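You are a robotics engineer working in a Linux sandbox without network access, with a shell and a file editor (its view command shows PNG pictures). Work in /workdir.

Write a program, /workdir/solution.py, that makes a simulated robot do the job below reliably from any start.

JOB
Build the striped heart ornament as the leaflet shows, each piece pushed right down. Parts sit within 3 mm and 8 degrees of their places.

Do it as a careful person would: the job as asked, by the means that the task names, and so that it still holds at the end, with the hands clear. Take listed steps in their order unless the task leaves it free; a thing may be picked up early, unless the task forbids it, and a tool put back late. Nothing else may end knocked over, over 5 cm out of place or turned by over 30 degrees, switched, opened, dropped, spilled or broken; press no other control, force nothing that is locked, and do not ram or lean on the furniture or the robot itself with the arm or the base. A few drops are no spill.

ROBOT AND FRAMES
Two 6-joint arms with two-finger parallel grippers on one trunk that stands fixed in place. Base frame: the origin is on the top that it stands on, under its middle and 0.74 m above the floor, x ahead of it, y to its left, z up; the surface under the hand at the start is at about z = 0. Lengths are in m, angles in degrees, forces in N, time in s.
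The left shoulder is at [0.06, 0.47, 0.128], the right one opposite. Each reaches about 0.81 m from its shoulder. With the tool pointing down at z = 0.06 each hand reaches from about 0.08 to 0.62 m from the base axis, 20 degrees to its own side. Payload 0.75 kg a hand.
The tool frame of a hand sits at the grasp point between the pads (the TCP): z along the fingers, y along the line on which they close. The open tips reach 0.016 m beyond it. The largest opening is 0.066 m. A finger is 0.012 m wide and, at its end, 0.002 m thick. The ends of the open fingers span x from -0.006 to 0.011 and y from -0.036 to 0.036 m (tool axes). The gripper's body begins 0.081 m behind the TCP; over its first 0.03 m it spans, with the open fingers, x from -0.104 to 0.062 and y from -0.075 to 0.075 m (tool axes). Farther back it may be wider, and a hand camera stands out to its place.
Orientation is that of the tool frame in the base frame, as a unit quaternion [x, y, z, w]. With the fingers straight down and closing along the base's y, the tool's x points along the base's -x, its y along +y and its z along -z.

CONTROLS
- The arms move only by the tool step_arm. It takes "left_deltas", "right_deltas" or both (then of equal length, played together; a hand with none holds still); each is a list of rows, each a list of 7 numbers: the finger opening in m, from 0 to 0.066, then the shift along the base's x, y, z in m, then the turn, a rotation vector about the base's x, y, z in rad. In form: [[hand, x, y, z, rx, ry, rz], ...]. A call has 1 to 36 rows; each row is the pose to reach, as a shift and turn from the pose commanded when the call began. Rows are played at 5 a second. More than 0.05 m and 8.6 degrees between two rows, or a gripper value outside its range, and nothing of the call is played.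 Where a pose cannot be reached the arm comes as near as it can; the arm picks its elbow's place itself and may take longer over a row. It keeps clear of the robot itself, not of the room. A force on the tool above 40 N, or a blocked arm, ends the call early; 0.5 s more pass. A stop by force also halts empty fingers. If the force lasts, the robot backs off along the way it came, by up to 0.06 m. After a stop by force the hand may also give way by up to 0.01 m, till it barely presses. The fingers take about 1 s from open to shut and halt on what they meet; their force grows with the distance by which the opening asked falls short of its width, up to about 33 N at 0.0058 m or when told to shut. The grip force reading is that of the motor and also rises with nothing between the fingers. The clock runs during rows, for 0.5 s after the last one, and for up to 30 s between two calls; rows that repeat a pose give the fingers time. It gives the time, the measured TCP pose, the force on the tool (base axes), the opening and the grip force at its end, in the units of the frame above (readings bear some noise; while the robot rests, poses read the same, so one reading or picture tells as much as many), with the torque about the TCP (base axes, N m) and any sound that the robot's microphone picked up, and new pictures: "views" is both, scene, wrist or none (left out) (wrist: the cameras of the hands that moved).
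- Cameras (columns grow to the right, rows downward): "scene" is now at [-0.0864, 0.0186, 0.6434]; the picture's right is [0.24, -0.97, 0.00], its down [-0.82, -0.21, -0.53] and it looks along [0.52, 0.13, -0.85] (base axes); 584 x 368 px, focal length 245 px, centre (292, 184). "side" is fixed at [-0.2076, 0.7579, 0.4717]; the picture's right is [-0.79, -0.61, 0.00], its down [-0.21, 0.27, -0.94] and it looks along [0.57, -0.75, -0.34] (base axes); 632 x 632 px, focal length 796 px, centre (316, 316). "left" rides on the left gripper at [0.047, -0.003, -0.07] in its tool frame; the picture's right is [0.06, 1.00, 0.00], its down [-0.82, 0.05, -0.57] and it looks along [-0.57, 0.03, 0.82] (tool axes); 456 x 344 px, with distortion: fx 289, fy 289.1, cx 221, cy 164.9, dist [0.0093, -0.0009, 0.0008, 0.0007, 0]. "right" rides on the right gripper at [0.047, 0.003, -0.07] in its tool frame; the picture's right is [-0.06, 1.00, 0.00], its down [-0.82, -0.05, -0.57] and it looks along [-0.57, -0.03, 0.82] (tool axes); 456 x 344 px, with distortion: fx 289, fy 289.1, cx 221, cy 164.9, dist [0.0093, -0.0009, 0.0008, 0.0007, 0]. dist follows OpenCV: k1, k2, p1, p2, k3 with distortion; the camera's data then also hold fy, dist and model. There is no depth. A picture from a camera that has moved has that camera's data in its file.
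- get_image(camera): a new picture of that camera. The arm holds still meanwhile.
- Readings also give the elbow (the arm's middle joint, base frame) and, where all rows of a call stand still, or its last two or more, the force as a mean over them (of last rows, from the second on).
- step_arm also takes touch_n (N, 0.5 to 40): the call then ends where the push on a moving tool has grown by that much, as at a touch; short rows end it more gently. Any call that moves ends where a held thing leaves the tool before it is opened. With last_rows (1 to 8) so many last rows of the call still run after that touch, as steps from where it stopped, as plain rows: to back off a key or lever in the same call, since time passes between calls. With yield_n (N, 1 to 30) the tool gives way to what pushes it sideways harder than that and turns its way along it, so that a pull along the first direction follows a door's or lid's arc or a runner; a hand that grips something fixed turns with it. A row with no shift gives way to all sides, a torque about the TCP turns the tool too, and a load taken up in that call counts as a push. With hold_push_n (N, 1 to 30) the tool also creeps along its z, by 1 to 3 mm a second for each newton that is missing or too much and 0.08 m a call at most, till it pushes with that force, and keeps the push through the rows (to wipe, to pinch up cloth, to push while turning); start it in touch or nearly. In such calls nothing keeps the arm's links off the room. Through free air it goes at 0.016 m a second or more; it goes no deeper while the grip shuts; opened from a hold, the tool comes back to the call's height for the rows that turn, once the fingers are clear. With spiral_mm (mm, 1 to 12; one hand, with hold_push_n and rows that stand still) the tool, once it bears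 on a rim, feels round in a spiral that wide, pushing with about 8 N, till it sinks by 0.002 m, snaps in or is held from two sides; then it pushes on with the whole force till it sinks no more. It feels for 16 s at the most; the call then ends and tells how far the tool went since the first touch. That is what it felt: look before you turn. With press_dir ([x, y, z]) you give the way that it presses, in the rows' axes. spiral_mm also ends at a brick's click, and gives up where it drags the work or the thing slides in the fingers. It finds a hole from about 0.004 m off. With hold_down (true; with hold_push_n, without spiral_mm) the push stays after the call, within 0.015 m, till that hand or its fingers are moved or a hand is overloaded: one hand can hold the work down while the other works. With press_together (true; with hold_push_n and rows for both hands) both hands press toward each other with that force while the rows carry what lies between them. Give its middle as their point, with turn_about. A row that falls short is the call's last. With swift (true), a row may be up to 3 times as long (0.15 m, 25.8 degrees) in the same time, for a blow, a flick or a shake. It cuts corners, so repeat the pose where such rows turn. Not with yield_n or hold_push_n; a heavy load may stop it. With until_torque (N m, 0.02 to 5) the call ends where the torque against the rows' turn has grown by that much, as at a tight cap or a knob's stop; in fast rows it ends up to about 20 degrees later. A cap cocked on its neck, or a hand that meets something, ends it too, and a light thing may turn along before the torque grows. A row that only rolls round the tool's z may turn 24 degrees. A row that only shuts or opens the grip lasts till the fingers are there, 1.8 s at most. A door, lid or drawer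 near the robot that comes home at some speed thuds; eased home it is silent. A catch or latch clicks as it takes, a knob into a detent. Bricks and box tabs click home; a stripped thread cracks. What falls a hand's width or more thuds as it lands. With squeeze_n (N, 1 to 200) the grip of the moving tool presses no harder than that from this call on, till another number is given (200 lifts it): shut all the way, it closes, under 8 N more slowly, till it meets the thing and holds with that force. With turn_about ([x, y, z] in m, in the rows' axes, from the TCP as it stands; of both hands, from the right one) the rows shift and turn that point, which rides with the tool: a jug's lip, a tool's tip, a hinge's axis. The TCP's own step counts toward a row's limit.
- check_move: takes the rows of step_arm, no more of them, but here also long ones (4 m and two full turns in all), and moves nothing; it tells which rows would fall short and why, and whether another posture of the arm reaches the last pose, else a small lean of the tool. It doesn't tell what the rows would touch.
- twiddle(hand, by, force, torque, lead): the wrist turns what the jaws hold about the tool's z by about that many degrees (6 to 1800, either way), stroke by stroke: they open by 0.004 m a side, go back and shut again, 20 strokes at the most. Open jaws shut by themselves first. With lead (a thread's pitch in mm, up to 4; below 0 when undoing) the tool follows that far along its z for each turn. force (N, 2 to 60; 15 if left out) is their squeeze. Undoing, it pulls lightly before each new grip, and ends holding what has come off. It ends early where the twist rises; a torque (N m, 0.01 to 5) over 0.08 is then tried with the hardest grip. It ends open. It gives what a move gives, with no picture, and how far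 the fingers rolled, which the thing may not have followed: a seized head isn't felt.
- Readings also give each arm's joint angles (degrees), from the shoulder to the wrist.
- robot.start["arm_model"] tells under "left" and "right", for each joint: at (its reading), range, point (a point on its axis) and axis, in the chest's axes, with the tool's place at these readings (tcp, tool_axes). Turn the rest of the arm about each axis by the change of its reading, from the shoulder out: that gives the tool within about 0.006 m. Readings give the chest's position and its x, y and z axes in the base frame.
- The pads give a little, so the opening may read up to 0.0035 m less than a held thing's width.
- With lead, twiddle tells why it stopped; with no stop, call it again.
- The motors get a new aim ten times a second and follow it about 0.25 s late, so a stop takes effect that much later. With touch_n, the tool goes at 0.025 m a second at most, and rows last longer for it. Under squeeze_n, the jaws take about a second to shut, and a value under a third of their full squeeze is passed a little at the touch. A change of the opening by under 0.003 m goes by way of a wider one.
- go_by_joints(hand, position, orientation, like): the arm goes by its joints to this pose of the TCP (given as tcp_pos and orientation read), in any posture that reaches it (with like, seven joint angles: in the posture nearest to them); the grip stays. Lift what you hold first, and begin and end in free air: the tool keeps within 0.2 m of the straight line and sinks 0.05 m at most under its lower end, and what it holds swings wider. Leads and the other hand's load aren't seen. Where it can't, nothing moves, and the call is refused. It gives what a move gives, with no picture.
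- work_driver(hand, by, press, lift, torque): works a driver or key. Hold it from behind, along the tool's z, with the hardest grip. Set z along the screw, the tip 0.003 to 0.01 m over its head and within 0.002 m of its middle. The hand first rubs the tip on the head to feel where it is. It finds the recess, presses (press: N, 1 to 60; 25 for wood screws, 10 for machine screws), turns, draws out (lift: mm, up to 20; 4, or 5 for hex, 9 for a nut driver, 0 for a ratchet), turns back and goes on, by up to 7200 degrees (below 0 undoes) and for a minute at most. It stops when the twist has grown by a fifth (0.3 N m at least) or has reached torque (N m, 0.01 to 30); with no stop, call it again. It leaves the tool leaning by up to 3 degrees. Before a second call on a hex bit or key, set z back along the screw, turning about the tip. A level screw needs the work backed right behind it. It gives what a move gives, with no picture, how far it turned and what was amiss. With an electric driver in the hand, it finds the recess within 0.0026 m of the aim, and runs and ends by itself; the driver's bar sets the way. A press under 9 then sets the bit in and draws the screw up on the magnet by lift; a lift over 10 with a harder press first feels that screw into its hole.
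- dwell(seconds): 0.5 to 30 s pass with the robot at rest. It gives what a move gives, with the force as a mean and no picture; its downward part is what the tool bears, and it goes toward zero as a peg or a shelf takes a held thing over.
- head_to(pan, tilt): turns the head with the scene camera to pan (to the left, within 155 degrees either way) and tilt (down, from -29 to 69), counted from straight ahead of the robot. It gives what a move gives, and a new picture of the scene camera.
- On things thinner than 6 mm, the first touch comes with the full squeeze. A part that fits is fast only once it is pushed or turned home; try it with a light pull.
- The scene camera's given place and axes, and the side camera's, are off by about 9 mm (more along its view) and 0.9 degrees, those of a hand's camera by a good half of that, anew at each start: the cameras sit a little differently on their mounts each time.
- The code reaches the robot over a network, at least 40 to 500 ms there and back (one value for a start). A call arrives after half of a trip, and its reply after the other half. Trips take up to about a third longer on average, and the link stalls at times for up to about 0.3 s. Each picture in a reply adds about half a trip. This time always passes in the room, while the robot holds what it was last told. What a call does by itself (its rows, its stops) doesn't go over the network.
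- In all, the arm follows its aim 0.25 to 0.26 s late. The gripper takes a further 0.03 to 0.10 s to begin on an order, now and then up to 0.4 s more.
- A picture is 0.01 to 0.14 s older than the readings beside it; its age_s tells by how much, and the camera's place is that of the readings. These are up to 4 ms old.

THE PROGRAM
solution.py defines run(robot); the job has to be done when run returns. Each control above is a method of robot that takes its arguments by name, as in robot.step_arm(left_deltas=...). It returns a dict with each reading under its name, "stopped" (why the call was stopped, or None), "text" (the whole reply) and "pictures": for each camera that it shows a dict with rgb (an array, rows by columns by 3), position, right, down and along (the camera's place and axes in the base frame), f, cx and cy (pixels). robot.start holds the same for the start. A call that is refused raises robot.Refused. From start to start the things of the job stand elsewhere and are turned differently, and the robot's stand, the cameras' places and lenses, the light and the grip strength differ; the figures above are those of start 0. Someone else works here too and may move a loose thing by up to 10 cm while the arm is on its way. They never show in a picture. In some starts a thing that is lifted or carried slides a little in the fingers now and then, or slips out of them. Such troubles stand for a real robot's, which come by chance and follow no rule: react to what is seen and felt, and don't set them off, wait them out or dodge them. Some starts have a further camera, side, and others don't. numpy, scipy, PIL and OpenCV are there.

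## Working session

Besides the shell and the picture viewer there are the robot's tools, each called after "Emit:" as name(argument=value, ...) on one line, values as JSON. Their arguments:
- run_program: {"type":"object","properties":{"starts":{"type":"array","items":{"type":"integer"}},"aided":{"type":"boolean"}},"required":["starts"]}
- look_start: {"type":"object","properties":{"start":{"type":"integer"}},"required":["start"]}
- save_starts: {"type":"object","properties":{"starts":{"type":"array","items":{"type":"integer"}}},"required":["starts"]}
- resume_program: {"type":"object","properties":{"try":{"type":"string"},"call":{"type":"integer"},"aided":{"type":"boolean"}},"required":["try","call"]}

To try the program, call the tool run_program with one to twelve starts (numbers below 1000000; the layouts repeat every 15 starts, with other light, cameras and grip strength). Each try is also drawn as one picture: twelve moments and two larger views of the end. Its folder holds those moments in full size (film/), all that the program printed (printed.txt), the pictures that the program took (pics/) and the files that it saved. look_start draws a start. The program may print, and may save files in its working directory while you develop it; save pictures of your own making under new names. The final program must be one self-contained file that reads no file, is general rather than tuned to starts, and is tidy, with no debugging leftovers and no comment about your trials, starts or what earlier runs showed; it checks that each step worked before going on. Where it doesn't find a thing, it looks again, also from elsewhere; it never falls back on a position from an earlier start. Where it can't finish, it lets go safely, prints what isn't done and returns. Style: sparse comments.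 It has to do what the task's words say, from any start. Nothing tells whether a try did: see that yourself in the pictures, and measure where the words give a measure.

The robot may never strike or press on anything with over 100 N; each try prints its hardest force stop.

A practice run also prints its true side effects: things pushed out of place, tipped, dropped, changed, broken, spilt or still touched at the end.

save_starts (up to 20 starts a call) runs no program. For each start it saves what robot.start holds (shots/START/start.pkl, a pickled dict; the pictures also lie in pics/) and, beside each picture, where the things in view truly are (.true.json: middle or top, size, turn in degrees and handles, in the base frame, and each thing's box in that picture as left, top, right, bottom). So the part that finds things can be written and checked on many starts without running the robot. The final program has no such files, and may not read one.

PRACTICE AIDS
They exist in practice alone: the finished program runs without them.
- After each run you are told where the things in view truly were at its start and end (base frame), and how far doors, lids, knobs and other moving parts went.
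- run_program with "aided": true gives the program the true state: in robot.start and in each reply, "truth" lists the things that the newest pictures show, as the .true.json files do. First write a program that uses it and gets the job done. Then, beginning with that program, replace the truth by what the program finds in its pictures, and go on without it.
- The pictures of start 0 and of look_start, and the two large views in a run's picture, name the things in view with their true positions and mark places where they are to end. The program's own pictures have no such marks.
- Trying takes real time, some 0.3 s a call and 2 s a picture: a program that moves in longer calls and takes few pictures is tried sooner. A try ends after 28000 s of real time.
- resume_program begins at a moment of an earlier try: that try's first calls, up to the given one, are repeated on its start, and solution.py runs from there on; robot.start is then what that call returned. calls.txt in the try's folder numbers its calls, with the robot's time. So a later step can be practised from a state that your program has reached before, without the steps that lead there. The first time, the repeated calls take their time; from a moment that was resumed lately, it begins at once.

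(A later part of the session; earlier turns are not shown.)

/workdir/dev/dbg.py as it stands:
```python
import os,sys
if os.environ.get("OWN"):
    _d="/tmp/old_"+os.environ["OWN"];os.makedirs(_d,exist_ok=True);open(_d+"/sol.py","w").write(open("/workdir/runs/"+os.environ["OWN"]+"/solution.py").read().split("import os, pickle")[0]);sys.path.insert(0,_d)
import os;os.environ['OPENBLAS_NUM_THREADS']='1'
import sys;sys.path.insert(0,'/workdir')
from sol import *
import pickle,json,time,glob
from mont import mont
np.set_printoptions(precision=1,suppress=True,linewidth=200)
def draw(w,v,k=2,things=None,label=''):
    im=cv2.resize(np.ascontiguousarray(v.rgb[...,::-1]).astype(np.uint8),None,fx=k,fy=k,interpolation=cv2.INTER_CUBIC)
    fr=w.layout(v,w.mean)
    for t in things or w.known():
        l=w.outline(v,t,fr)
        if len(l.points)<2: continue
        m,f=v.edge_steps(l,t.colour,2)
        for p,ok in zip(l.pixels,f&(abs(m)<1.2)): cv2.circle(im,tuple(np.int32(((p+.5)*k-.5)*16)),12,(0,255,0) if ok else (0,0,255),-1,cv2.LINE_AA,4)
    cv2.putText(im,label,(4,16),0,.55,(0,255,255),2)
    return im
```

```bash
cd /workdir && cat src/h_scout.py src/d_world.py
```

```text
# ---------------------------------------------------------------- looking

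TOUR = [(0.32, 0.03), (0.3, 0.1), (0.44, 0.1), (0.44, 0.28), (0.22, 0.28), (0.16, 0.08), (0.3, 0.18), (0.32, 0.0)]
SURE = 0.7
LIKELY = 0.55
LEAN = spread(0.15, 0.15, 0.1, 0.7, 0.7, 1.2)
NUDGED = spread(0.2, 0.2, 0, 0, 0, 0.1)
DOWEL_PLAY = spread(0, 0, 0, 1.6, 1.6, 2.5)
SLAT_PLAY = spread(0, 0, 0, 0, 0, 6)
SEATED = spread(0.5, 0.5, 0.15, 0.4, 0.4, 2)


class Scout:
    """Finds the things and keeps track of them."""

    def __init__(self, robot):
        self.base = Thing("base", BASE, "stone")
        self.base.seat = np.eye(4)
        self.board = Thing("board", BOARD, tracked=False)
        self.leaflet = Thing("leaflet", LEAFLET, "white", tracked=False)
        self.holder = Thing("dowel holder", HOLDER, tracked=False)
        self.pieces = make_pieces(self.base)
        self.dowel = self.pieces[0]
        self.world = World([self.base, self.board, self.leaflet, self.holder] + self.pieces, robot.start)
        self.robot, self.arms = robot, Arms(robot, self.world)
        self.finger_views = [view for view in self.world.take(robot.start) if view.camera in HANDS]
        self.pans = itertools.cycle((0, 15, -15))
        self.first_scene, self.footprints = None, {}

    def overview(self, turn_head=False):
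        for hand in HANDS:
            self.arms.park(hand)
        if turn_head:
            return self.world.take(self.robot.head_to(pan=next(self.pans), tilt=57))
        return self.arms.picture("scene")

    def viewpoints(self, hand, point, *reaches):
        room = Room(self.world, hand, other_parked=True)
        return [T for reach in reaches for T in viewpoints(self.world.mount(hand), point, reach)
                if room.reaches(T, 7) and room.gap(T, WIDE) >= AMPLE]

    def visit(self, hand, ranked):
        self.arms.park(OTHER[hand])
        return self.arms.travel(hand, *ranked[:9:2], opening=WIDE)

    def tour(self):
        """Pictures from all over the bench, in postures as unlike as can be."""
        views = []
        for hand in HANDS:
            used = [self.world.readings[hand].q]

            def novelty(T):
                q = joints_for(hand, T)
                return norm((q - used) * [1, 1, 1, 0.7, 1, 0.4], axis=1).min() - 0.1 * abs(q[5] - used[-1][5])

            for x, y in TOUR:
                options = self.viewpoints(hand, np.array([x, y * SIDE[hand], 0.02]), 0.34, 0.39)
                if options:
                    views += self.visit(hand, sorted(options, key=novelty, reverse=True))
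                    used.append(self.world.readings[hand].q)
        return views

    def close_views(self, point, reach, steepness=0.82, hands=HANDS):
        """Two slanting pictures of a point from different sides, by the nearer hand if it can."""
        screens = [part for thing in self.world.tracked() for part in thing.shape.at(self.world.pose(thing))]
        for hand in sorted(hands, key=lambda hand: bool(self.arms.held(hand)) - point[1] * SIDE[hand]):
            options = []
            for T in self.viewpoints(hand, point, reach, reach + 0.06):
                eye = (T @ self.world.mount(hand))[:3, 3]
                side = unit(eye - point)
                near = point[None] + 0.06 * side
                if not any(solid.blocks(apply(inv(U), eye), apply(inv(U), near), 0.01)[0] for solid, U in screens):
                    options.append((T, side, 3 * norm(eye - point) + 4 * abs(side[2] - steepness)))
            if options:
                views, last = [], np.zeros(3)
                for _ in range(2):
                    here = self.world.readings[hand].q
                    options.sort(key=lambda option: option[2] + 3 * max(option[1] @ last, 0.6)
                                 + norm(joints_for(hand, option[0]) - here) / 400)
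                    views += self.visit(hand, [option[0] for option in options])
                    last = unit(self.world.camera(views[-1])[:3, 3] - point)
                self.world.see(views)
                return views
        return []

    def candidates(self, views, thing, area=BENCH, rests=None, floor=0):
        if not views:
            return []
        poses = stances(thing.shape, thing.shape.rests[:rests], [floor], np.clip(0.6 / thing.shape.radius, 7.5, 15))
        return [pose for score, pose in self.world.search(views, thing, poses, area, not floor) if score > 0.15]

    def plausibility(self, piece):
        """Nil if the piece would reach into something, and less than one if nothing known bears it."""
        def gap(without):
            others = [part for thing in self.world.known() if thing not in without and not thing.lost
                      for part in thing.shape.at(self.world.pose(thing))]
            return Obstacles(others + [(FLOOR, shift(z=-BOARD_TOP))]).gap(piece.shape.at(piece.pose))

        return (gap([piece, piece.support, self.holder, self.board]) > -5 * MM) * (0.85 + 0.15 * (gap([piece]) < 6 * MM))

    def match(self, piece, views, near, reach, slants, floors, step, around=None):
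        """Fits a piece near a pose, at some slants and heights or else on the ground; tells how well that fits."""
        poses, area = [] if floors else [near], near[:2, 3] + [[-reach], [reach]]
        for rest in piece.shape.rests:
            ways = stances(piece.shape, [turn("y", slant) @ rest for slant in slants], floors or [0], step, around)
            poses += [pose for _, pose in self.world.search(views, piece, ways, area, not floors)[:1]]
        sighting = self.world.choose(views, piece, poses or [near], LOOSE)
        return quality(sighting) * (sighting.count > 60)

    def matches(self, piece, views, near):
        """Fits a piece lying flat and then propped up, each time once more in the direction found."""
        for coarse in (0.02, [0], [], 5), (0.04, (8, 18, 30, 45), (0, 0.01, 0.025), 7.5):
            score = self.match(piece, views, near, *coarse)
            if score < 0.25:
                return
            yield score
            x, y, z = piece.pose[:3, :3] @ unit(piece.shape.long_axis)
            slants, floors = np.arcsin(-0.9999 * z) / DEG + np.array([-3, 0, 3]), list(np.arange(0, 0.04, 3 * MM))
            yield self.match(piece, views, piece.pose, 0.02, slants, floors, 2, np.arctan2(y, x) / DEG)

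    def locate(self, piece, leads, views, closely=False):
        """Follows some leads till one shows the piece for sure, or else takes the best."""
        best, least = None, LIKELY
        for tried, near in enumerate(leads):
            piece.pose = None
            close = self.close_views(near[:3, 3], 0.23 if self.world.surveyed else 0.3) if closely else []
            for score in self.matches(piece, close + views, near):
                score *= self.plausibility(piece)
                if score > SURE:
                    return
                if score > least:
                    best, least = piece.pose, score
            piece.pose = None
            if least > max(SURE - 0.02 * tried, LIKELY):
                break
        if best is not None:
            self.world.put(piece, best, 0.4 * LOOSE)

    def seat_under(self, piece, pose):
        seats = [seat for seat in free_seats(self.world, piece) if norm((pose - self.base.pose @ seat)[:2, 3]) < 0.012]
        return seats[0] if seats else None

    def leads(self, piece, last, scene):
        """Places to look at closely: on the seat, along the way that the piece came, and then anywhere."""
        if last is not None:
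            seat = self.seat_under(piece, last)
            if seat is not None:
                yield self.base.pose @ seat
            ends = np.array([T[:3, 3] for T in (last, piece.origin) if T is not None])
            views, area = list(scene), surroundings(ends, 0.14)
            yield from self.candidates(scene, piece, area)[:2]
            if piece.origin is not None:
                yield piece.origin
            for x, y, _ in np.linspace(ends[0], ends[-1], 1 + int(norm(ends[0] - ends[-1]) / 0.15)):
                views += self.close_views(np.array([x, y, 0.02]), 0.3)
            yield from self.candidates(views, piece, area)[:3]
            if seat is not None:
                yield self.base.pose @ shift(z=piece.stroke) @ seat
        yield from self.candidates(scene, piece)[:2]
        yield from self.candidates(self.tour() + scene, piece)[:4]

    def find(self, piece):
        last, piece.pose, piece.lost, piece.accessible = piece.pose, None, False, False
        self.world.surveyed = self.dowel.pose is not None
        scene = self.overview()
        if last is not None and piece in self.footprints:
            scene[0].heed_changes(self.first_scene, self.footprints[piece])
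        self.locate(piece, self.leads(piece, last, scene), scene, closely=True)
        self.world.surveyed, piece.origin = self.dowel.pose is not None, None

    def glance(self, scene):
        """Takes a first guess at the things from one picture of the head."""
        world = self.world
        for thing in world.things:
            thing.pose = None
        world.forget_errors()
        world.put(self.leaflet, world.search(scene, self.leaflet, stances(LEAFLET, LEAFLET.rests, [0], 4, 0))[0][1], FLAT)
        for thing in [self.base] + [piece for piece in self.pieces if piece.colour]:
            for pose in self.candidates(scene, thing, rests=1, floor=BOARD_TOP)[:1]:
                world.put(thing, pose, FLAT if thing is self.base else LOOSE)
        if self.base.pose is None:
            raise Setback("the base is not to be seen")
        world.see(scene, trust=0.03)

    def settle(self, views, thing, near, reach):
        poses = stances(thing.shape, thing.shape.rests, [0], 1, heading(near))
        self.world.put(thing, self.world.search(views, thing, poses, near[:2, 3] + [[-reach], [reach]])[0][1], FLAT)

    def level(self, thing):
        """A thing that stands nearly flat on the ground does so exactly, and so tells which way is up."""
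        place = thing.pose[:3, 3]
        flat = shift(*place[:2], self.world.ground(place[None])[0] - thing.shape.foot(np.eye(4)))
        flat = flat @ turn("z", heading(thing.pose))
        if distance(flat, thing.pose) < 3 * MM and angle_between(flat, thing.pose) < 0.1 / thing.shape.radius:
            self.world.put(thing, flat, LOOSE if thing is self.dowel else FLAT)

    def survey(self):
        """Finds the things, and learns the errors of the arms and cameras from them."""
        world, scene = self.world, self.overview(turn_head=True)
        self.glance(scene)
        for view in self.finger_views:
            world.see_fingers(view)
        # arms whose errors are not yet known keep farther from the leaflet
        leaflet, self.leaflet.pose = self.leaflet.pose, self.leaflet.pose @ shift(-0.04)
        views = self.tour()
        self.leaflet.pose = leaflet
        for view in views:
            world.see([view], trust=0.03)
        views += scene
        sightings = world.recalibrate(self.finger_views, views)
        if quality(sightings[self.base]) < SURE:
            raise Setback("the pictures do not agree on the base")
        self.settle(views, self.leaflet, shift(*leaflet[:3, 3]) @ turn("z", heading(self.base.pose) % 180 - 90), 0.06)
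        self.leaflet.pose = self.leaflet.pose @ shift(-5 * MM)
        self.settle(views, self.board, self.base.pose, 0.1)
        doubtful = [piece for piece in self.pieces if piece not in sightings or quality(sightings[piece]) < SURE + 0.1]
        for piece in doubtful:
            piece.lost = True
        for piece in reversed(doubtful):
            if piece.pose is not None:
                self.locate(piece, [piece.pose], views)
            if piece.pose is None:
                area = surroundings(apply(self.board.pose, BOARD.corners), -0.02) if piece is self.dowel else BENCH
                self.locate(piece, self.candidates(views, piece, area, rests=1)[:3], views)
        for piece in world.tracked():
            self.level(piece)
        world.surveyed = self.dowel.pose is not None
        if world.surveyed:
            foot = shift(*self.dowel.pose[:2, 3], BOARD_TOP + 0.01)
            world.put(self.holder, foot @ turn("z", heading(self.dowel.pose)), FLAT)
        world.recalibrate(self.finger_views, views)
        self.first_scene, self.footprints = scene[0], {thing: world.mask(scene[0], [thing]) for thing in world.tracked()}

    def unsettle(self, deviations=SEATED):
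        """Allows for what a touch may have done to the parts that are in."""
        self.world.loosen(self.base, NUDGED)
        for piece in self.stack():
            relative, sole = inv(piece.support.seat) @ piece.seat, shift(*piece.sole)
            askew = [inv(piece.support.pose @ relative) @ piece.pose @ twin for twin in piece.shape.twins]
            play, doubt = (DOWEL_PLAY, LEAN) if piece is self.dowel else (SLAT_PLAY, deviations)
            kept = nudge(np.clip(twist_of(max(askew, key=np.trace)), -play, play))
            self.world.put_on(piece, piece.support, relative @ sole @ kept @ inv(sole), doubt, sole)

    def stack(self):
        return [piece for piece in self.pieces if piece.seat is not None]

    def count_out(self, piece):
        piece.seat = None
        self.world.lose(piece)
        raise Setback(f"the {piece.name} is not on its seat")

    def check_stack(self, sightings):
        if self.base.lost:
            return
        if quality(sightings[self.base]) < min(0.45, (sightings[self.base].count - 30) / 200):
            self.base.lost = True
            raise Setback("the base is not where it was")
        for top in self.stack()[-1:]:
            if sightings[top].count > 120 and quality(sightings[top]) < 0.25:
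                self.count_out(top)

    def watch(self, views):
        sightings = self.world.see(views)
        self.check_stack(sightings)
        return sightings

    def find_base(self):
        world, last, scene = self.world, self.base.pose, self.overview()
        for piece in self.stack():
            piece.lost = True
        for pose in self.candidates(scene, self.base, surroundings(last[None, :3, 3], 0.14), floor=BOARD_TOP)[:1]:
            world.put(self.base, min((pose @ twin for twin in BASE.twins), key=lambda T: angle_between(T, last)), FLAT)
        self.unsettle()
        if self.base.lost:
            raise Setback("the base is not to be seen")
        world.see(scene)
        self.watch(self.close_views(self.base.pose[:3, 3], 0.36) or scene)

    def review(self, wanted):
        """Checks from the head whether pieces were moved, and makes sure of where the wanted one is."""
        world, scene = self.world, self.overview()
        lying = [piece for piece in self.pieces if piece in world.tracked() and piece.colour and piece.seat is None]
        sightings = world.fit(scene, lying + [self.base] + self.stack(), reach=3).sightings
        self.check_stack(sightings)
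        for piece in lying:
            if sightings[piece].count > 30 and sightings[piece].share < 0.4:
< truncated lines 287-378 >
...=0):
        """Where the tool is for the state x, and the twists by which the state moves it."""
        points, axes, torque = reading.screws
        arm, shoulder = self.slots["arm", reading.hand], SHOULDER[reading.hand]
        gains = np.array([np.ones(6), torque, np.tanh(torque / 0.02)])
        errors = (gains * x[arm][:18].reshape(3, 6)).sum(0) + reading.slack + slack * x[self.slots["slack"]]
        T = shoulder @ nudge(x[arm][18:]) @ inv(shoulder)
        for point, axis, error in zip(points, axes, errors):
            T = T @ nudge(np.r_[point, axis * error]) @ shift(*-point)
        screws, J = np.c_[np.cross(points, axes), axes].T, np.zeros((6, len(x)))
        J[:, self.slots["slack"]] = slack * screws
        J[:, arm] = np.hstack([screws * gain for gain in gains] + [adjoint(shoulder)])
        return T @ reading.tool, J

    def tool(self, hand):
        return self.true_tool(self.readings[hand], self.mean)[0]

    def as_read(self, hand, T):
        """What the motors read when the tool truly has the pose T."""
        read = T
        for _ in range(3):
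            read = read @ inv(self.true_tool(Reading(hand, read, 0, self.readings[hand]), self.mean)[0]) @ T
        return read

    def pose(self, thing):
        return self.tool(thing.hand) @ thing.pose if thing.hand else thing.pose

    def known(self):
        return [thing for thing in self.things if thing.pose is not None]

    def tracked(self):
        return [thing for thing in self.known() if thing.tracked and not thing.lost]

    def layout(self, view, x):
        """Poses and their derivatives for the hands, the camera and the things."""
        frames = {hand: self.true_tool(view.readings[hand], x, hand == view.camera) for hand in HANDS}
        frames[None] = np.eye(4), np.zeros((6, len(x)))

        def riding(hand, pose, key):
            T, J = frames[hand][0] @ pose @ nudge(x[self.slots[key]]), frames[hand][1].copy()
            J[:, self.slots[key]] = adjoint(T)
            return T, J

        hand = view.camera if view.camera in HANDS else None
        frames["camera"] = riding(hand, self.read_mounts[hand] if hand else view.read, ("mount", view.camera))
        frames.update({thing: riding(thing.hand, thing.pose, thing) for thing in self.known()})
        return frames

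    def camera(self, view):
        return self.layout(view, self.mean)["camera"][0]

    def mask(self, view, things=()):
        """Marks where the arms and some things are in a picture."""
        frames = self.layout(view, self.mean)
        solids = [part for thing in things for part in thing.shape.at(frames[thing][0])]
        for hand, reading in view.readings.items():
            parts = hand_solids(frames[hand][0], reading.opening)
            solids += parts[:2] if hand == view.camera else parts + limb_solids(hand, reading.q)
        view.cover([(solid, inv(frames["camera"][0]) @ T) for solid, T in solids], 2)
        return view.covered

    def outline(self, view, thing, frames):
        eye, screens, backdrops = inv(frames["camera"][0]), [], []
        for other in self.known():
            if other is not thing and other.shape is not BOARD:
                alike = other.colour == thing.colour and thing.colour in PAINTS
                (backdrops if alike else screens).extend(other.shape.at(eye @ frames[other][0]))
        return view.outline(thing.shape, eye @ frames[thing][0], screens, backdrops)

    def measure(self, view, line, colour, A, reach):
        """Seeks an outline's edges as far off as its doubt asks for, but within reach."""
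        p = line.points
        pull = np.c_[line.normals, -(line.normals * p[:, :2]).sum(1) / p[:, 2]] * view.focal[0] / p[:, 2:]
        rows = np.c_[pull, np.cross(p, pull)]
        doubt = np.sqrt(((rows @ (A @ self.cov @ A.T)) * rows).sum(1))
        span = np.minimum(reach, 2.5 + 3 * np.maximum(doubt, np.median(doubt)))
        moves, found = (view.colour_steps if colour and span.max() > 6 else view.edge_steps)(line, colour, span[:, None])
        shared = np.bincount(line.stretch, found)[line.stretch]
        bias = 0.06 + (0.08 * MM * view.focal[0] / p[:, 2]) ** 2 + (line.sliver / 2) ** 2
        return rows, moves, found / (0.15 + shared * bias) / np.maximum(1, span / 3) ** 2, span

    def solve(self, views, subjects, reach=60.0, trust=1.0, guess=None):
        """Fits the state, with a slack for each view; subjects gives (outline, colour, derivative)."""
        size, count = len(self.mean), len(views)
        places = {view: np.r_[size + 6 * k:size + 6 * k + 6, 6:size] for k, view in enumerate(views)}
        torques = np.array([view.readings.get(view.camera, view.readings["left"]).screws[2] for view in views])
        slack = (SLACK_SPREAD * (1 + 1.5 * (np.abs(torques) < 0.03))).ravel()
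        mean = np.r_[self.mean, np.zeros(6 * count)]
        prior = np.diag(np.r_[np.zeros(size), slack ** -2])
        prior[:size, :size] = np.linalg.inv(self.cov)
        x, finishing = mean if guess is None else np.r_[guess, np.zeros(6 * count)], 2
        while finishing:
            terms = []
            for view, place in places.items():
                frames = self.layout(view, x[place])
                camera, camera_J = frames["camera"]
                for line, colour, J in subjects(view, frames):
                    if len(line.points) >= 4:
                        A = adjoint(inv(camera)) @ (J - camera_J)
                        used = A.any(0)
                        terms.append((place[used], A[:, used], *self.measure(view, line, colour, A, reach)))
            step = np.zeros(len(x))
            for sharpness in (1, 3, 4):
                information, gradient = prior.copy(), prior @ (mean - x)
                for used, A, rows, moves, weights, span in terms:
                    weights = trust * weights / (1 + ((moves - rows @ (A @ step[used])) * sharpness / span) ** 2)
                    information[np.ix_(used, used)] += A.T @ (rows.T @ (rows * weights[:, None])) @ A
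                    gradient[used] += A.T @ (rows.T @ (weights * moves))
                step = np.linalg.solve(information, gradient)
            x = x + step
            reach = max(2, 0.7 * max([term[-1].max() for term in terms], default=0))
            finishing -= reach == 2
        cov = np.linalg.inv(information)[:size, :size]
        return {view: x[place] for view, place in places.items()}, (cov + cov.T) / 2

    def fit(self, views, things, **options):
        """The best state for some views, and how much of each thing's outline bears it out."""
        def subjects(view, frames):
            return [(self.outline(view, thing, frames), thing.colour, frames[thing][1]) for thing in things]

        for view in views:
            self.mask(view)
        states, cov = self.solve(views, subjects, **options)
        return Fit(states, cov, self.sightings(states, things))

    def sightings(self, states, things):
        sums = {thing: np.zeros(3) for thing in things}
        for view, x in states.items():
            frames = self.layout(view, x)
            for thing in things:
                line = self.outline(view, thing, frames)
                if len(line.points) >= 4:
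                    sums[thing] += len(line.points) * np.r_[1, view.confirms(line, thing.colour)]
        return {thing: Sighting(total[0], *total[1:] / max(1, total[0])) for thing, total in sums.items()}

    def accept(self, states, cov, _=None):
        for view, x in states.items():
            if view.camera in HANDS:
                view.readings[view.camera].slack += x[self.slots["slack"]]
        for thing in self.known():
            thing.pose = thing.pose @ nudge(x[self.slots[thing]])
        self.mean, self.cov = x.copy(), cov
        for key in self.things + ["slack"]:
            self.mean[self.slots[key]] = 0

    def see_fingers(self, view):
        def fingers(view, frames):
            tool, J = frames[view.camera]
            T, half = inv(frames["camera"][0]) @ tool, view.readings[view.camera].opening / 2
            return [(view.outline(shape, T @ shift(y=side * half)), "black", J) for side, shape in FINGERS.items()]

        view.cover([], 0)
        self.accept(*self.solve([view], fingers))

    def see(self, views, things=None, **options):
        """Updates the estimate from the things that some views bear out."""
        first = fit = self.fit(views, things or self.tracked(), **options)
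        agreeing = [thing for thing, sighting in fit.sightings.items() if sighting.share > 0.55 or not sighting.count]
        if len(agreeing) < len(fit.sightings):
            fit = self.fit(views, agreeing, **options)
        self.accept(*fit)
        return first.sightings | fit.sightings

    def choose(self, views, thing, poses, deviations, about=np.eye(4), favour=0):
        """Fits a thing from each of some poses and keeps the best fit, which with a favour may be the present one."""
        def trial(reach, bonus=0):
            fit = self.fit(views, [thing], reach=reach)
            sighting = fit.sightings[thing]
            merit = quality(sighting) * sighting.count / (sighting.count + 8 * len(views))
            return merit + bonus, thing.pose @ nudge(fit.states[views[0]][self.slots[thing]]), self.cov.copy()

        trials = [trial(5, favour)] if favour else []
        for pose, reach in itertools.product(poses, (5, 30)):
            self.put(thing, pose, deviations, about, thing.hand)
            trials.append(trial(reach))
        _, thing.pose, self.cov = max(trials, key=lambda result: result[0])
        return self.see(views, [thing], reach=3)[thing]

    def recalibrate(self, finger_views, views):
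        """Fits everything afresh to all views at once."""
        guess = self.mean
        self.forget_errors()
        for view in finger_views + views:
            for reading in view.readings.values():
                reading.slack[:] = 0
        for view in finger_views:
            self.see_fingers(view)
        fit = self.fit(views, self.tracked(), guess=guess, reach=12)
        good = [thing for thing, sighting in fit.sightings.items() if sighting.share > 0.7]
        self.accept(*(self.fit(views, good, guess=guess, reach=12) if 2 < len(good) < len(fit.sightings) else fit))
        return fit.sightings

    def slides(self, views, thing, gripped):
        """The likeliest poses of a held thing that may have slid or swung from where it was gripped."""
        tools = {view: inv(self.camera(view)) @ self.tool(thing.hand) for view in views}
        shifts = box(np.arange(-24, 25), [0], np.arange(-24, 25)) * 0.7 * MM
        found = []
        for swing in np.arange(-24, 25, 3):
            pose = PAD @ turn("y", swing) @ inv(PAD) @ gripped
            agreeing, seen = sum(view.agreement(view.outline(thing.shape, T @ pose), thing.colour, shifts @ T[:3, :3].T)
                                 for view, T in tools.items())
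            pads = apply(inv(pose), PAD[:3, 3] - shifts)
            pinched = np.any([solid.apart(pads) < 5 * MM for solid in thing.shape.solids], 0)
            scores = pinched + agreeing / (seen + 0.1) - 3 * norm(shifts, axis=1) - 0.002 * abs(swing)
            found.append((scores.max(), shift(*shifts[scores.argmax()]) @ pose))
        return [pose for _, pose in sorted(found, key=lambda pair: -pair[0])[:3]]

    def ground(self, points):
        """The height of the bench, the board or the base under some points."""
        heights = np.zeros(len(points))
        for thing in self.known():
            if thing.shape in (BOARD, BASE):
                solid = thing.shape.solids[0]
                over = solid.apart(apply(inv(thing.pose), points) * [1, 1, 0] + solid.centre) < 0
                heights = np.maximum(heights, over * apply(thing.pose, solid.corners)[:, 2].max())
        return heights

    def search(self, views, thing, stances, area=BENCH, grounded=False, step=2 * MM):
        """Slides a thing over the bench in each stance; gives the best (score, pose), well apart."""
        for view in views:
            self.mask(view, [other for other in self.known() if other is not thing and not other.lost
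                             and other.shape not in (BOARD, BASE) and thing.tracked])
        eyes = {view: inv(self.camera(view)) for view in views}
        lifts = np.array([0.03 * round(T[2, 3] / 0.03 - 0.5) + 0.015 for T in stances])
        cells = box(np.arange(-10, 11), np.arange(-10, 11), [0]) * step
        hints = {view: view.hints(thing.colour) if thing.tracked else np.ones_like(view.light) for view in views}

        def scores(lines, shifts, points):
            agreeing, seen = sum(view.agreement(Outline(*[column[::1 + len(column) // points] for column in line]),
                                                thing.colour, shifts @ eyes[view][:3, :3].T) for view, line in lines)
            return agreeing / (seen + 0.3 * len(views) ** 0.5)

        found, tiles = [], box(*[np.arange(low + 10 * step, high + 10 * step, 21 * step) for low, high in area.T], [0])
        for tile, lift in itertools.product(tiles, set(lifts)):
            likely, votes, cells[:, 2] = {}, 0, grounded * self.ground(tile + cells)
            for view, eye in eyes.items():
                pixels = view.project(apply(eye, tile + cells + [0, 0, lift]))
                likely[view] = view.shows(pixels) & (sample(hints[view], pixels[None])[0] > 0.5)
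                votes += 3 * likely[view] - view.shows(pixels)
            shifts = cells[votes > 0]
            for stance in np.array(stances)[lifts == lift] if len(shifts) else ():
                lines = [(view, view.outline(thing.shape, eye @ shift(*tile) @ stance, clip=False))
                         for view, eye in eyes.items() if likely[view].any()]
                short = shifts[np.argsort(-scores(lines, shifts, 30))[:12]]
                final = scores(lines, short, 200)
                found.append((final.max(), shift(*tile + short[final.argmax()]) @ stance))
        best = []
        for score, pose in sorted(found, key=lambda pair: -pair[0]):
            if len(best) < 5 and all(distance(pose, other) > 0.03 for _, other in best):
                best.append((score, pose))
        return best


def surroundings(points, margin):
    return np.clip([points[:, :2].min(0) - margin, points[:, :2].max(0) + margin], *BENCH)


def stances(shape, rests, floors, step, around=None):
    """The different ways in which a shape can lie over the origin."""
    poses = []
    for rest in rests:
        period = next(a for a in (30, 90, 180, 360)
                      if any(angle_between(turn("z", a) @ rest, rest @ twin) < 1 for twin in shape.twins))
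        angles = np.arange(0, period, step) if period > 30 else [0]
        if around is not None:
            angles = around + step * np.arange(-3, 4)
        poses += [shift(z=floor - shape.foot(rest)) @ turn("z", a) @ rest for a in angles for floor in floors]
    return poses
```

```bash
cd /workdir && ls runs/031_start115 runs/031_start115/film | head -40; cat runs/031_start115/printed.txt; ls dev; du -sh runs; df -h /workdir | tail -1
```

```text
runs/031_start115:
calls.txt
film
film.png
log.pkl
log.txt
pics
printed.txt
solution.py

runs/031_start115/film:
00_0s.png
01_80s.png
02_205s.png
03_289s.png
04_385s.png
05_542s.png
06_614s.png
07_692s.png
08_758s.png
09_851s.png
10_1012s.png
11_1065s.png
build.py
dbg.py
drop.py
drop2.py
e.py
ed.py
errs.py
fake.py
fric.py
layouts.py
lg.sh
log.py
log.txt
low.py
mkstate.py
mon.sh
moved.py
raw.py
raw2.py
replay.py
res.py
rp.sh
scen.py
slid.py
smoke.py
sol.py
state.py
survey0.py
t1.py
t10.py
t11.py
t12.py
t13.py
t14.py
t15.py
t16.py
t2.py
t3.py
t4.py
t5.py
t6.py
t7.py
t8.py
t9.py
tbias.py
tcal.py
tdet.py
top.py
tplan.py
trand.py
4.8G	runs
/dev/vda        252G  6.5G   75G   8% /
```

```bash
cd /workdir && sed -n 280,300p src/h_scout.py; sed -n 1,90p src/d_world.py
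```

```text
        """Checks from the head whether pieces were moved, and makes sure of where the wanted one is."""
        world, scene = self.world, self.overview()
        lying = [piece for piece in self.pieces if piece in world.tracked() and piece.colour and piece.seat is None]
        sightings = world.fit(scene, lying + [self.base] + self.stack(), reach=3).sightings
        self.check_stack(sightings)
        for piece in lying:
            if sightings[piece].count > 30 and sightings[piece].share < 0.4:
                for pose in self.candidates(scene, piece, surroundings(piece.pose[None, :3, 3], 0.12))[:1]:
                    piece.pose, piece.lost = pose, True
        for piece in self.pieces:
            if piece.lost or piece is wanted and piece.pose is None:
                self.find(piece)
        if wanted.pose is None:
            raise Setback(f"the {wanted.name} is not to be seen")
# ---------------------------------------------------------------- estimate

ARM_SPREAD = np.r_[np.array([0.7, 0.7, 0.7, 2.5, 2.5, 2.5]) * DEG,      # joint zeros
                   np.array([0.01, 0.15, 0.2, 0.6, 0.6, 0.6]) * DEG,    # sag for each N m
                   np.array([0.01, 0.1, 0.1, 0.2, 0.2, 0.5]) * DEG,     # play
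                   spread(8, 8, 5, 0.7, 0.7, 0.7)]                      # foot
SLACK_SPREAD = np.array([0.03, 0.03, 0.03, 0.08, 0.08, 0.15]) * DEG
MOUNT_SPREAD = spread(3, 3, 6, 0.4, 0.4, 0.5)
LOOSE = spread(5, 5, 5, 4, 7, 5)
FLAT = spread(6, 6, 0.1, 0.05, 0.05, 5)
BENCH = np.array([[0.0, -0.52], [0.62, 0.52]])

Sighting = namedtuple("Sighting", "count share worst")
Fit = namedtuple("Fit", "states cov sightings")


def quality(sighting):
    return (sighting.share + sighting.worst) / 2


class Thing:
    """Something with a shape and a pose: in the base frame, or in the frame of the hand that has it."""

    def __init__(self, name, shape, colour=None, tracked=True):
        self.name, self.shape, self.colour, self.tracked = name, shape, colour, tracked
        self.pose = self.hand = self.origin = None
        self.lost = False


class World:
    """An iterated Kalman filter over the things' poses and the errors of the arms and cameras."""

    def __init__(self, things, start):
        self.things, self.surveyed = things, False
        self.readings = {hand: Reading(hand, read_tool(start, hand), start[hand + "_width"]) for hand in HANDS}
        self.read_mounts = {}
        self.spreads = {"slack": SLACK_SPREAD, ("mount", "scene"): 2 * MOUNT_SPREAD}
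        for hand in HANDS:
            self.spreads.update({("arm", hand): ARM_SPREAD, ("mount", hand): MOUNT_SPREAD})
        self.spreads.update({thing: LOOSE for thing in things})
        ends = np.cumsum([len(s) for s in self.spreads.values()])
        self.slots = {key: slice(end - len(s), end) for (key, s), end in zip(self.spreads.items(), ends)}
        self.forget_errors()

    def forget_errors(self):
        self.cov = np.diag(np.concatenate(list(self.spreads.values())) ** 2)
        self.mean = np.zeros(len(self.cov))

    def take(self, reply):
        """Takes in the readings of a reply and returns its views."""
        pictures = {name: p for name, p in reply.get("pictures", {}).items() if ("mount", name) in self.slots}
        for hand in HANDS:
            before = self.readings[hand]
            tool = read_tool(reply, hand) if hand + "_tcp_pos" in reply else before.tool
            if hand in pictures:
                # a camera's place is read more finely than the tool's
                camera = read_camera(pictures[hand])
                tool = camera @ inv(self.read_mounts.setdefault(hand, inv(tool) @ camera))
            self.readings[hand] = Reading(hand, tool, reply.get(hand + "_width", before.opening), before)
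        return [View(name, picture, dict(self.readings)) for name, picture in pictures.items()]

    def mount(self, hand):
        return self.read_mounts[hand] @ nudge(self.mean[self.slots["mount", hand]])

    def loosen(self, key, deviations, about=np.eye(4)):
        A = adjoint(about) * deviations
        self.cov[self.slots[key], self.slots[key]] += A @ A.T

    def put(self, thing, pose, deviations, about=np.eye(4), hand=None):
        thing.pose, thing.hand, thing.lost = pose, hand, False
        self.spreads[thing] = deviations
        self.cov[self.slots[thing], :] = self.cov[:, self.slots[thing]] = 0
        self.loosen(thing, deviations, about)

    def lose(self, thing):
        thing.pose, thing.hand, thing.lost = self.pose(thing), None, True

    def put_on(self, thing, support, relative, deviations, about=np.eye(4)):
        """Places a thing relative to another, so that it shares that one's error."""
        self.put(thing, support.pose @ relative, deviations, about=about)
        F = np.eye(len(self.mean))
        F[self.slots[thing], self.slots[support]] = adjoint(inv(relative))
        self.cov = F @ self.cov @ F.T

    def true_tool(self, reading, x, slack=0):
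        """Where the tool is for the state x, and the twists by which the state moves it."""
        points, axes, torque = reading.screws
        arm, shoulder = self.slots["arm", reading.hand], SHOULDER[reading.hand]
        gains = np.array([np.ones(6), torque, np.tanh(torque / 0.02)])
        errors = (gains * x[arm][:18].reshape(3, 6)).sum(0) + reading.slack + slack * x[self.slots["slack"]]
```

```bash
cd /workdir && for d in runs/031_*; do echo == $d $(tail -3 $d/log.txt | sed 's/lean.*//' | tr -d '\n'); done; cat dev/tbias.py | head -60
```

```text
== runs/031_start108 pi[ 0.4 -1.1 179.6] r1[ 0.8 41.3 210.3] r2[ -0. -43.4 210.2]
== runs/031_start109 pi[ 0. -1.2 179.4] r1[ -0.5 -43.5 210.3] r2[ 0.7 41.2 210.3]
== runs/031_start110 pi[ 0.1 1. 179.4] r1[ 0.5 43.5 210.4] r2[ -0.1 -41.4 210.3]
== runs/031_start111 pi[ -0.2 -0.4 179.2] r1[ -0.2 -43.1 209.9] r2[ 0.6 42.2 210.3]
== runs/031_start112 pi[ 0.4 -1.2 179.4] r1[ 0.4 41.3 210.2] r2[ 0.5 -43.7 210.2]
== runs/031_start113 pi[ 0.9 -0.1 179.1] r1[ 0.9 -43. 210.1] r2[ 1.3 41.6 210.3]
== runs/031_start114 pi[ -0.1 -0.6 179.5] r1[ 0.1 -43. 210.1] r2[ 0.3 41.7 210.5]
== runs/031_start115 pi[ 0. 1. 179.2] r1[ 1. 43.6 210.1] r2[ -0.3 -41.4 210.1]
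from dbg import *
exec(open('tcal.py').read().split('for s in')[0])
for s in sys.argv[1:]:
    L=pickle.load(open(f'../runs/010_start{s}/log.pkl','rb'));TH=make_things()[:11];w=World(TH,L[0][2]);V0=[v for v in w.take(L[0][2]) if v.camera in HANDS];tr=list(L[0][2]['truth'])
    V=[v for x in L[1:] if x[0]!='err' for v in w.take(x[2])];sc=V.pop(0)
    for t in TH[:10]:
        x=[x for x in tr if x['name'].startswith(t.name)][0];tr.remove(x)
        if x['tilt']: continue
        T=shift(*x['centre'][:2],x['foot_top_z'][0]-t.shape.foot(np.eye(4)))@turn('z',x['yaw']);w.put(t,T,spread(.1,.1,.01,.02,.02,.4))
    w.put(TH[10],shift(*TH[8].pose[:2,3],.019),spread(.1,.1,.01,.02,.02,.4))
    w.see([sc],trust=.03)
    for v in V0: w.see_fingers(v)
    for v in V: w.see([v],trust=.03)
    w.recalibrate(V0,V+[sc])
    for cam in ('scene','left','right'):
        R={t:[] for t in w.known()};A=[]
        for v in V+[sc]:
            if v.camera!=cam: continue
            fr=w.layout(v,w.mean)
            for t in w.known():
                l=w.outline(v,t,fr)
                if len(l.points)<4: continue
                m,f=v.edge_steps(l,t.colour,2);k=f&(abs(m)<1.5);R[t]+=list(m[k&l.rim])
                lum=v.across(v.light,l,np.array([-3.,3]));A+=list(np.c_[l.rim,lum[:,1]-lum[:,0],l.kind==HOLE,m][k])
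        A=np.array(A);c=np.linalg.lstsq(A[:,:-1],A[:,-1],rcond=None)[0]
        print(s,cam[0],' '.join(f'{t.name[:2]} {np.mean(r):5.2f}' for t,r in R.items() if r),'| rim,lum,hole',c.round(2).tolist(),'sd %.2f'%np.std(A[:,-1]-A[:,:-1]@c))
    k=[draw(w,V[i],4) for i in(1,8)];mont([x[150:850,450:1350] for x in k],'../v/m.png',2)
```

```bash
cd /workdir && cat src/a_geometry.py src/b_kinematics.py
```

```text
"""Builds the striped heart ornament.

Wire models of the parts are fitted to every picture. One filter estimates the parts' poses
together with the errors of the arms and cameras, and all moves are planned in that estimate.
Poses are 4 x 4 matrices in metres, angles are in degrees, and shapes are drawn in millimetres.
"""
import heapq
import itertools
from collections import namedtuple
from functools import cached_property

import cv2
import numpy as np
from scipy.spatial import ConvexHull

MM = 0.001
DEG = np.pi / 180
HANDS = ("left", "right")
OTHER = {"left": "right", "right": "left"}
SIDE = {"left": 1, "right": -1}
norm = np.linalg.norm


class Setback(Exception):
    """A step did not work and has to be tried anew."""


# ---------------------------------------------------------------- poses

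def shift(x=0.0, y=0.0, z=0.0):
    T = np.eye(4)
    T[:3, 3] = x, y, z
    return T


def turn(axis, angle):
    i, j = {"x": (1, 2), "y": (2, 0), "z": (0, 1)}[axis]
    T = np.eye(4)
    T[i, i] = T[j, j] = np.cos(angle * DEG)
    T[j, i] = np.sin(angle * DEG)
    T[i, j] = -T[j, i]
    return T


def nudge(twist):
    T = shift(*twist[:3])
    T[:3, :3] = cv2.Rodrigues(np.array(twist[3:], float))[0]
    return T


def twist_of(T):
    return np.r_[T[:3, 3], cv2.Rodrigues(T[:3, :3].copy())[0].ravel()]


def angle_between(A, B):
    return np.arccos(np.clip((np.sum(A[:3, :3] * B[:3, :3]) - 1) / 2, -1, 1)) / DEG


def distance(A, B):
    return norm(A[:3, 3] - B[:3, 3])


def heading(T):
    return np.arctan2(T[1, 0], T[0, 0]) / DEG


def inv(T):
    U = np.eye(4)
    U[:3, :3] = T[:3, :3].T
    U[:3, 3] = -T[:3, 3] @ T[:3, :3]
    return U


def apply(T, points):
    return points @ T[:3, :3].T + T[:3, 3]


def adjoint(T):
    A = np.zeros((6, 6))
    A[:3, :3] = A[3:, 3:] = T[:3, :3]
    A[:3, 3:] = np.cross(T[:3, 3], T[:3, :3].T).T
    return A


def between(A, B, share):
    return A @ nudge(share * twist_of(inv(A) @ B))


def unit(v):
    return v / np.maximum(norm(v, axis=-1, keepdims=True), 1e-12)


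def spread(x, y, z, roll, pitch, yaw):
    return np.r_[np.array([x, y, z]) * MM, np.array([roll, pitch, yaw]) * DEG]


def sigmoid(x):
    return 0.5 + 0.5 * np.tanh(x / 2)


# ---------------------------------------------------------------- shapes

def rectangle(a, b, z, x=0, y=0):
    return np.array([[x + a, y + b, z], [x - a, y + b, z], [x - a, y - b, z], [x + a, y - b, z]], float)


def oval(a, b, z, corners=32):
    t = np.arange(corners) * 2 * np.pi / corners
    return np.c_[a * np.cos(t), b * np.sin(t), np.full(corners, z)]


def box(xs, ys, zs):
    return np.array(list(itertools.product(xs, ys, zs)), float)


class Solid:
    """The convex hull of some corners."""

    def __init__(self, *corners):
        self.corners = np.concatenate(corners) * MM
        hull = ConvexHull(self.corners)
        low, high = self.corners.min(0), self.corners.max(0)
        bounds = np.r_[np.c_[np.eye(3), -high], np.c_[-np.eye(3), low]]
        self.planes = np.unique(np.r_[hull.equations, bounds].round(6), axis=0)
        self.triangles = self.corners[hull.simplices]
        self.centre = (low + high) / 2
        self.radius = norm(self.corners - self.centre, axis=1).max()

    @cached_property
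    def skin(self):
        points, spacing = [], max(4 * MM, self.radius / 12)
        for a, b, c in self.triangles:
            n = int(3 * max(norm(a - b), norm(b - c), norm(c - a)) / spacing) + 1
            i, j = np.triu_indices(n + 1)
            points.append(a + np.outer(i / n, b - a) + np.outer(1 - j / n, c - a))
        points = np.concatenate(points)
        keep = np.unique((points / spacing).round(), axis=0, return_index=True)[1]
        return np.r_[self.corners, points[keep]]

    def apart(self, points):
        return (points @ self.planes[:, :3].T + self.planes[:, 3]).max(1)

    def blocks(self, eye, points, margin):
        height = self.planes[:, :3] @ eye + self.planes[:, 3] - margin
        slope = (points - eye) @ self.planes[:, :3].T + 1e-12
        t = -height / slope
        return np.where(slope < 0, t, 0).max(1) < np.where(slope > 0, t, 1).min(1)


BODY, HOLE, BORE, TRIM = range(4)


class Shape:
    """Solids, and points along their edges with the normals and widths of the two faces there."""

    def __init__(self, rests=(np.eye(4),), twins=(np.eye(4), turn("z", 180)), step=2.5, rounding=0.3):
        self.rests, self.twins, self.step, self.rounding = rests, twins, step, rounding
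        self.solids, self.edges, self.passage = [], [], None

    def edge(self, a, b, faces, widths, outward, kind):
        count = max(1, round(norm(b - a) / (self.step if norm(b - a) > 15 else 1.5)))
        sharp = kind in (HOLE, BORE) or faces[0] @ faces[1] < 0.8
        rest = np.r_[unit(b - a), faces[0], faces[1], unit(outward), np.array(widths) * MM, sharp, kind]
        self.edges += [np.r_[(a + (b - a) * (k + 0.5) / count) * MM, rest] for k in range(count)]

    def loft(self, A, B, kind=BODY, caps=(True, True)):
        centre = (A.mean(0) + B.mean(0)) / 2
        up = unit(B.mean(0) - centre)
        N = unit(np.cross(np.roll(A, -1, 0) - A, B - A))
        N *= np.sign(((A - centre) * N).sum(1))[:, None]
        sides = norm(np.roll(A, -1, 0) - A, axis=1)
        for i in range(len(A)):
            for ring, cap, there in ((A, -up, caps[0]), (B, up, caps[1])):
                if there:
                    across = unit(N[i - 1] - up * (N[i - 1] @ up))
                    widths = norm(B[i] - A[i]), np.ptp(ring @ across)
                    self.edge(ring[i - 1], ring[i], (N[i - 1], cap), widths, N[i - 1] + cap, kind)
            self.edge(A[i], B[i], (N[i - 1], N[i]), sides[[i - 1, i]], N[i - 1] + N[i], kind)
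        self.solids.append(Solid(A, B))
        return self

    def hole(self, rim, kind=HOLE):
        face = np.array([0, 0, np.sign(rim[0, 2]) * (1 if kind == HOLE else -1)])
        for a, b in zip(np.roll(rim, 1, 0), rim):
            self.edge(a, b, (face, face), (12, 12), rim.mean(0) - (a + b) / 2, kind)
        return self

    def bore(self, rim):
        """A hole right through, so that the far rim shows within the near one."""
        rims = rim, rim * [1, 1, -1]
        for end, kind in itertools.product(rims, (HOLE, BORE)):
            self.hole(end, kind)
        self.passage = Solid(*rims)
        return self

    @cached_property
    def table(self):
        return np.array(self.edges)

    @cached_property
    def stretch(self):
        """Numbers the stretches of edge whose points share their errors."""
        key = np.c_[self.table[:, :3] / (16 * self.step * MM), 1.4 * self.table[:, 12:15], self.table[:, 18]]
        return np.unique(key.round() + 0, axis=0, return_inverse=True)[1].ravel()

    @cached_property
    def corners(self):
        return np.concatenate([solid.corners for solid in self.solids])

    @cached_property
    def radius(self):
        return norm(self.corners, axis=1).max()

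    @cached_property
    def long_axis(self):
        half = self.corners.max(0)
        return half * (half == half.max())

    def foot(self, T):
        return apply(T, self.corners)[:, 2].min()

    def at(self, T):
        return [(solid, T) for solid in self.solids]


def slat_shape(bottom, top, tenons=False):
    shape = Shape(rests=[turn("x", a) for a in (0, 90, 180)])
    shape.loft(rectangle(bottom / 2, 11, -11.5), rectangle(top / 2, 11, 11.5))
    if not tenons:
        return shape.bore(rectangle(6.5, 6.5, 11.5))
    shape.hole(rectangle(6.5, 6.5, -11.5))
    for x in (-42.3, 42.3):
        shoulder = rectangle(11.9, 4.15, 21.7, x)
        shape.loft(rectangle(11.9, 4.15, 11.5, x), shoulder, TRIM)
        shape.loft(shoulder, rectangle(9.9, 2.3, 23.5, x), TRIM, (False, True))
    return shape


def lobe_shape():
    t = np.linspace(0, np.pi, 25)
    arc = np.c_[41.5 * np.cos(t), np.full(25, -11), 40 * np.sin(t) - 20]
    return Shape(rests=[turn("x", a) for a in (0, 90, 180)]).loft(arc, arc + [0, 22, 0])


def upright_twins(step):
    return [turn("z", a) @ turn("x", b) for b in (0, 180) for a in range(0, 360, step)]


def dowel_shape():
    shape = Shape(rests=[np.eye(4), turn("y", 90)], twins=upright_twins(90), rounding=0)
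    shape.loft(rectangle(6, 6, -78.5), rectangle(6, 6, 78.5))
    for end in (-1, 1):
        shape.loft(rectangle(6, 6, 78.5 * end), rectangle(4, 4, 80.5 * end), caps=(False, True))
    return shape


def spool_shape():
    shape = Shape(rests=[np.eye(4), turn("y", 90)], twins=upright_twins(30))
    for radius, low, high in ((16.15, -17, -8), (11.2, -8, 8), (16.15, 8, 17)):
        shape.loft(oval(radius, radius, low), oval(radius, radius, high))
    return shape.bore(oval(9, 9, 17))


def leaflet_shape():
    shape = Shape(twins=[np.eye(4)], step=10)
    sheet = np.array([[0, -210, 0], [0, 210, 0], [191, 210, 264], [191, -210, 264]], float)
    shape.loft(sheet, sheet + [1.6, 0, -1.2])
    shape.solids.append(Solid(sheet + [2, 0, 0], box([193], (-210, 210), [0])))
    return shape


def finger_shape(side):
    """A finger whose pad lies at y = 0, with the edges that its own camera sees."""
    mirror = np.array([1.0, side, 1])
    shape = Shape(rounding=0)
    shape.solids.append(Solid(*[mirror * ring for ring in (
        box((-3, 9), (0, 2.5), [16]), box((-15, 18), (2, 16), [-16]),
        box((-27, 30), (4, 27), [-50]), box((-22, 24), (4, 29), [-72]))]))
    for a, b, outward in (((-1.1, 0.1, 16), (8.8, 0.1, 16), (0, -1, 0)),
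                          ((-1.1, 0.1, 16), (-12, 2.9, -16), (-1, -1, 0)),
                          ((8.8, 2, 16), (15.4, 15.4, -16), (1, 0, 0))):
        faces = np.array([[0, 0, 1], [0, 0, -1]])
        shape.edge(mirror * a, mirror * b, faces, (10, 10), mirror * outward, BODY)
    return shape


BOARD_TOP = 9 * MM
BOARD = Shape(step=10).loft(rectangle(360, 150, 0), rectangle(360, 150, 9), TRIM)
HOLDER = Shape(twins=upright_twins(90)).loft(rectangle(20, 20, -10), rectangle(20, 20, 10))
BASE = Shape().loft(oval(80, 55, -16, 64), oval(80, 55, 16, 64)).hole(rectangle(6.2, 6.2, 16))
LEAFLET = leaflet_shape()
FINGERS = {side: finger_shape(side) for side in (1, -1)}
# ---------------------------------------------------------------- arm geometry

SHOULDER = {hand: shift(0.06, 0.47 * SIDE[hand], 0.128) for hand in HANDS}
UPPER_ARM = (0.05955, 0.3)
FOREARM = 0.3
WRIST = 0.19974
JOINT_AXES = "zyyxyx"
LINKS = [np.eye(4), np.eye(4), shift(UPPER_ARM[0], 0, UPPER_ARM[1]) @ turn("y", -90),
         shift(0.2), shift(FOREARM - 0.2), shift(0.105)]
FLANGE = shift(WRIST - 0.105) @ turn("y", 90)
LINK_MASS = np.array([0, 0.79, 0.32, 0.41, 0.115, 0.6])
LINK_CENTRE = np.array([[0, 0, 0], [20, 0, 226], [105, 0, 0], [51, 0, 0], [47, 0, 10], [8, 0, 25]]) * MM
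JOINT_LOW = np.array([-130, -60, 38, -150, 14, -170])
JOINT_HIGH = np.array([130, 67, 165, 150, 122, 170])

PAD = shift(3.5 * MM, 0, 9 * MM)
TIP = shift(3.5 * MM, 0, 16 * MM)
PALM = [Solid(box((-27, 31), (-77, 77), (-72, -100))),
        Solid(box((-40, 30), (-32, 32), (-80, -225))),
        Solid(box([-105], (-23, 23), [-95]), box([-115], (-23, 23), [-117]), box([-75], (-23, 23), [-137]),
              box([-38], (-23, 23), (-112, -132))),
        Solid(box((42, 62), (-10, 10), (-70, -92)), box([25], (-6, 6), (-80, -92)))]


def joint_frames(hand, q):
    T, frames = SHOULDER[hand], []
    for link, axis, angle in zip(LINKS, JOINT_AXES, q):
        T = T @ link @ turn(axis, angle)
        frames.append(T)
    return np.array(frames)


def tool_at(hand, q):
    return joint_frames(hand, q)[-1] @ FLANGE


def joints_for(hand, T):
    """The elbow-up posture for a tool pose; a pose out of reach gives a straight elbow."""
    wrist = T[:3, 3] - WRIST * T[:3, 2] - SHOULDER[hand][:3, 3]
    a, b, span = np.hypot(*UPPER_ARM), FOREARM, norm(wrist)
    lean = np.arctan2(np.hypot(*wrist[:2]), wrist[2])
    upper = lean - np.arccos(np.clip((a * a + span * span - b * b) / (2 * a * span), -1, 1))
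    lower = (lean + np.arccos(np.clip((b * b + span * span - a * a) / (2 * b * span), -1, 1))) / DEG
    waist = np.arctan2(wrist[1], wrist[0]) / DEG
    shoulder = (upper - np.arctan2(*UPPER_ARM)) / DEG
    R = turn("y", 90 - lower) @ turn("z", -waist) @ T @ turn("y", -90)
    hand_angles = np.arctan2([R[1, 0], np.hypot(R[1, 0], R[2, 0]), R[0, 1]], [-R[2, 0], R[0, 0], R[0, 2]])
    return np.r_[waist, shoulder, lower - shoulder, hand_angles / DEG]


def joint_margin(q):
    bracket_to_forearm = 100 + 0.4 * (180 - abs(q[5])) - q[4]
    return min(np.minimum(q - JOINT_LOW, JOINT_HIGH - q).min(), bracket_to_forearm)


def joint_screws(hand, q):
    """Each joint's twist in the base frame, and the torque of gravity about it."""
    frames = joint_frames(hand, q)
    points = frames[:, :3, 3]
    axes = np.array([T[:3, "xyz".index(axis)] for T, axis in zip(frames, JOINT_AXES)])
    centres = np.array([apply(T, c) for T, c in zip(frames, LINK_CENTRE)])
    moments = np.array([LINK_MASS[i:] @ (centres[i:] - points[i]) for i in range(6)])
    return points, axes, (np.cross(moments, [0, 0, -9.81]) * axes).sum(1)


def hand_solids(T, opening):
    fingers = [(shape.solids[0], T @ shift(y=side * opening / 2)) for side, shape in FINGERS.items()]
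    return fingers + [(solid, T) for solid in PALM]


LIMBS = {1: Solid(box((-30, 30), (-45, 45), [0]), box((-30, 85), (-45, 45), [325])),
         2: Solid(box((-25, 90), (-42, 42), (-30, 30)), box([320], (-33, 33), (-30, 30)))}


def limb_solids(hand, q):
    frames = joint_frames(hand, q)
    return [(solid, frames[joint]) for joint, solid in LIMBS.items()]


class Reading:
    """An arm's pose and opening as its motors tell them, and the slack in its joints just then."""

    def __init__(self, hand, tool, opening, before=None):
        self.hand, self.tool, self.opening = hand, tool, opening
        self.q = joints_for(hand, tool)
        self.slack = before.slack * np.exp(-norm(self.q - before.q) / 25) if before else np.zeros(6)

    @cached_property
    def screws(self):
        return joint_screws(self.hand, self.q)


def read_tool(reply, hand):
    quaternion = unit(np.array(reply[hand + "_orientation"]))
    rotation = 2 * np.arctan2(norm(quaternion[:3]), quaternion[3]) * unit(quaternion[:3])
    return nudge(np.r_[reply[hand + "_tcp_pos"], rotation])


def read_camera(picture):
    u, _, v = np.linalg.svd(np.c_[picture["right"], picture["down"], picture["along"]])
    T = shift(*picture["position"])
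    T[:3, :3] = u @ v
    return T
```

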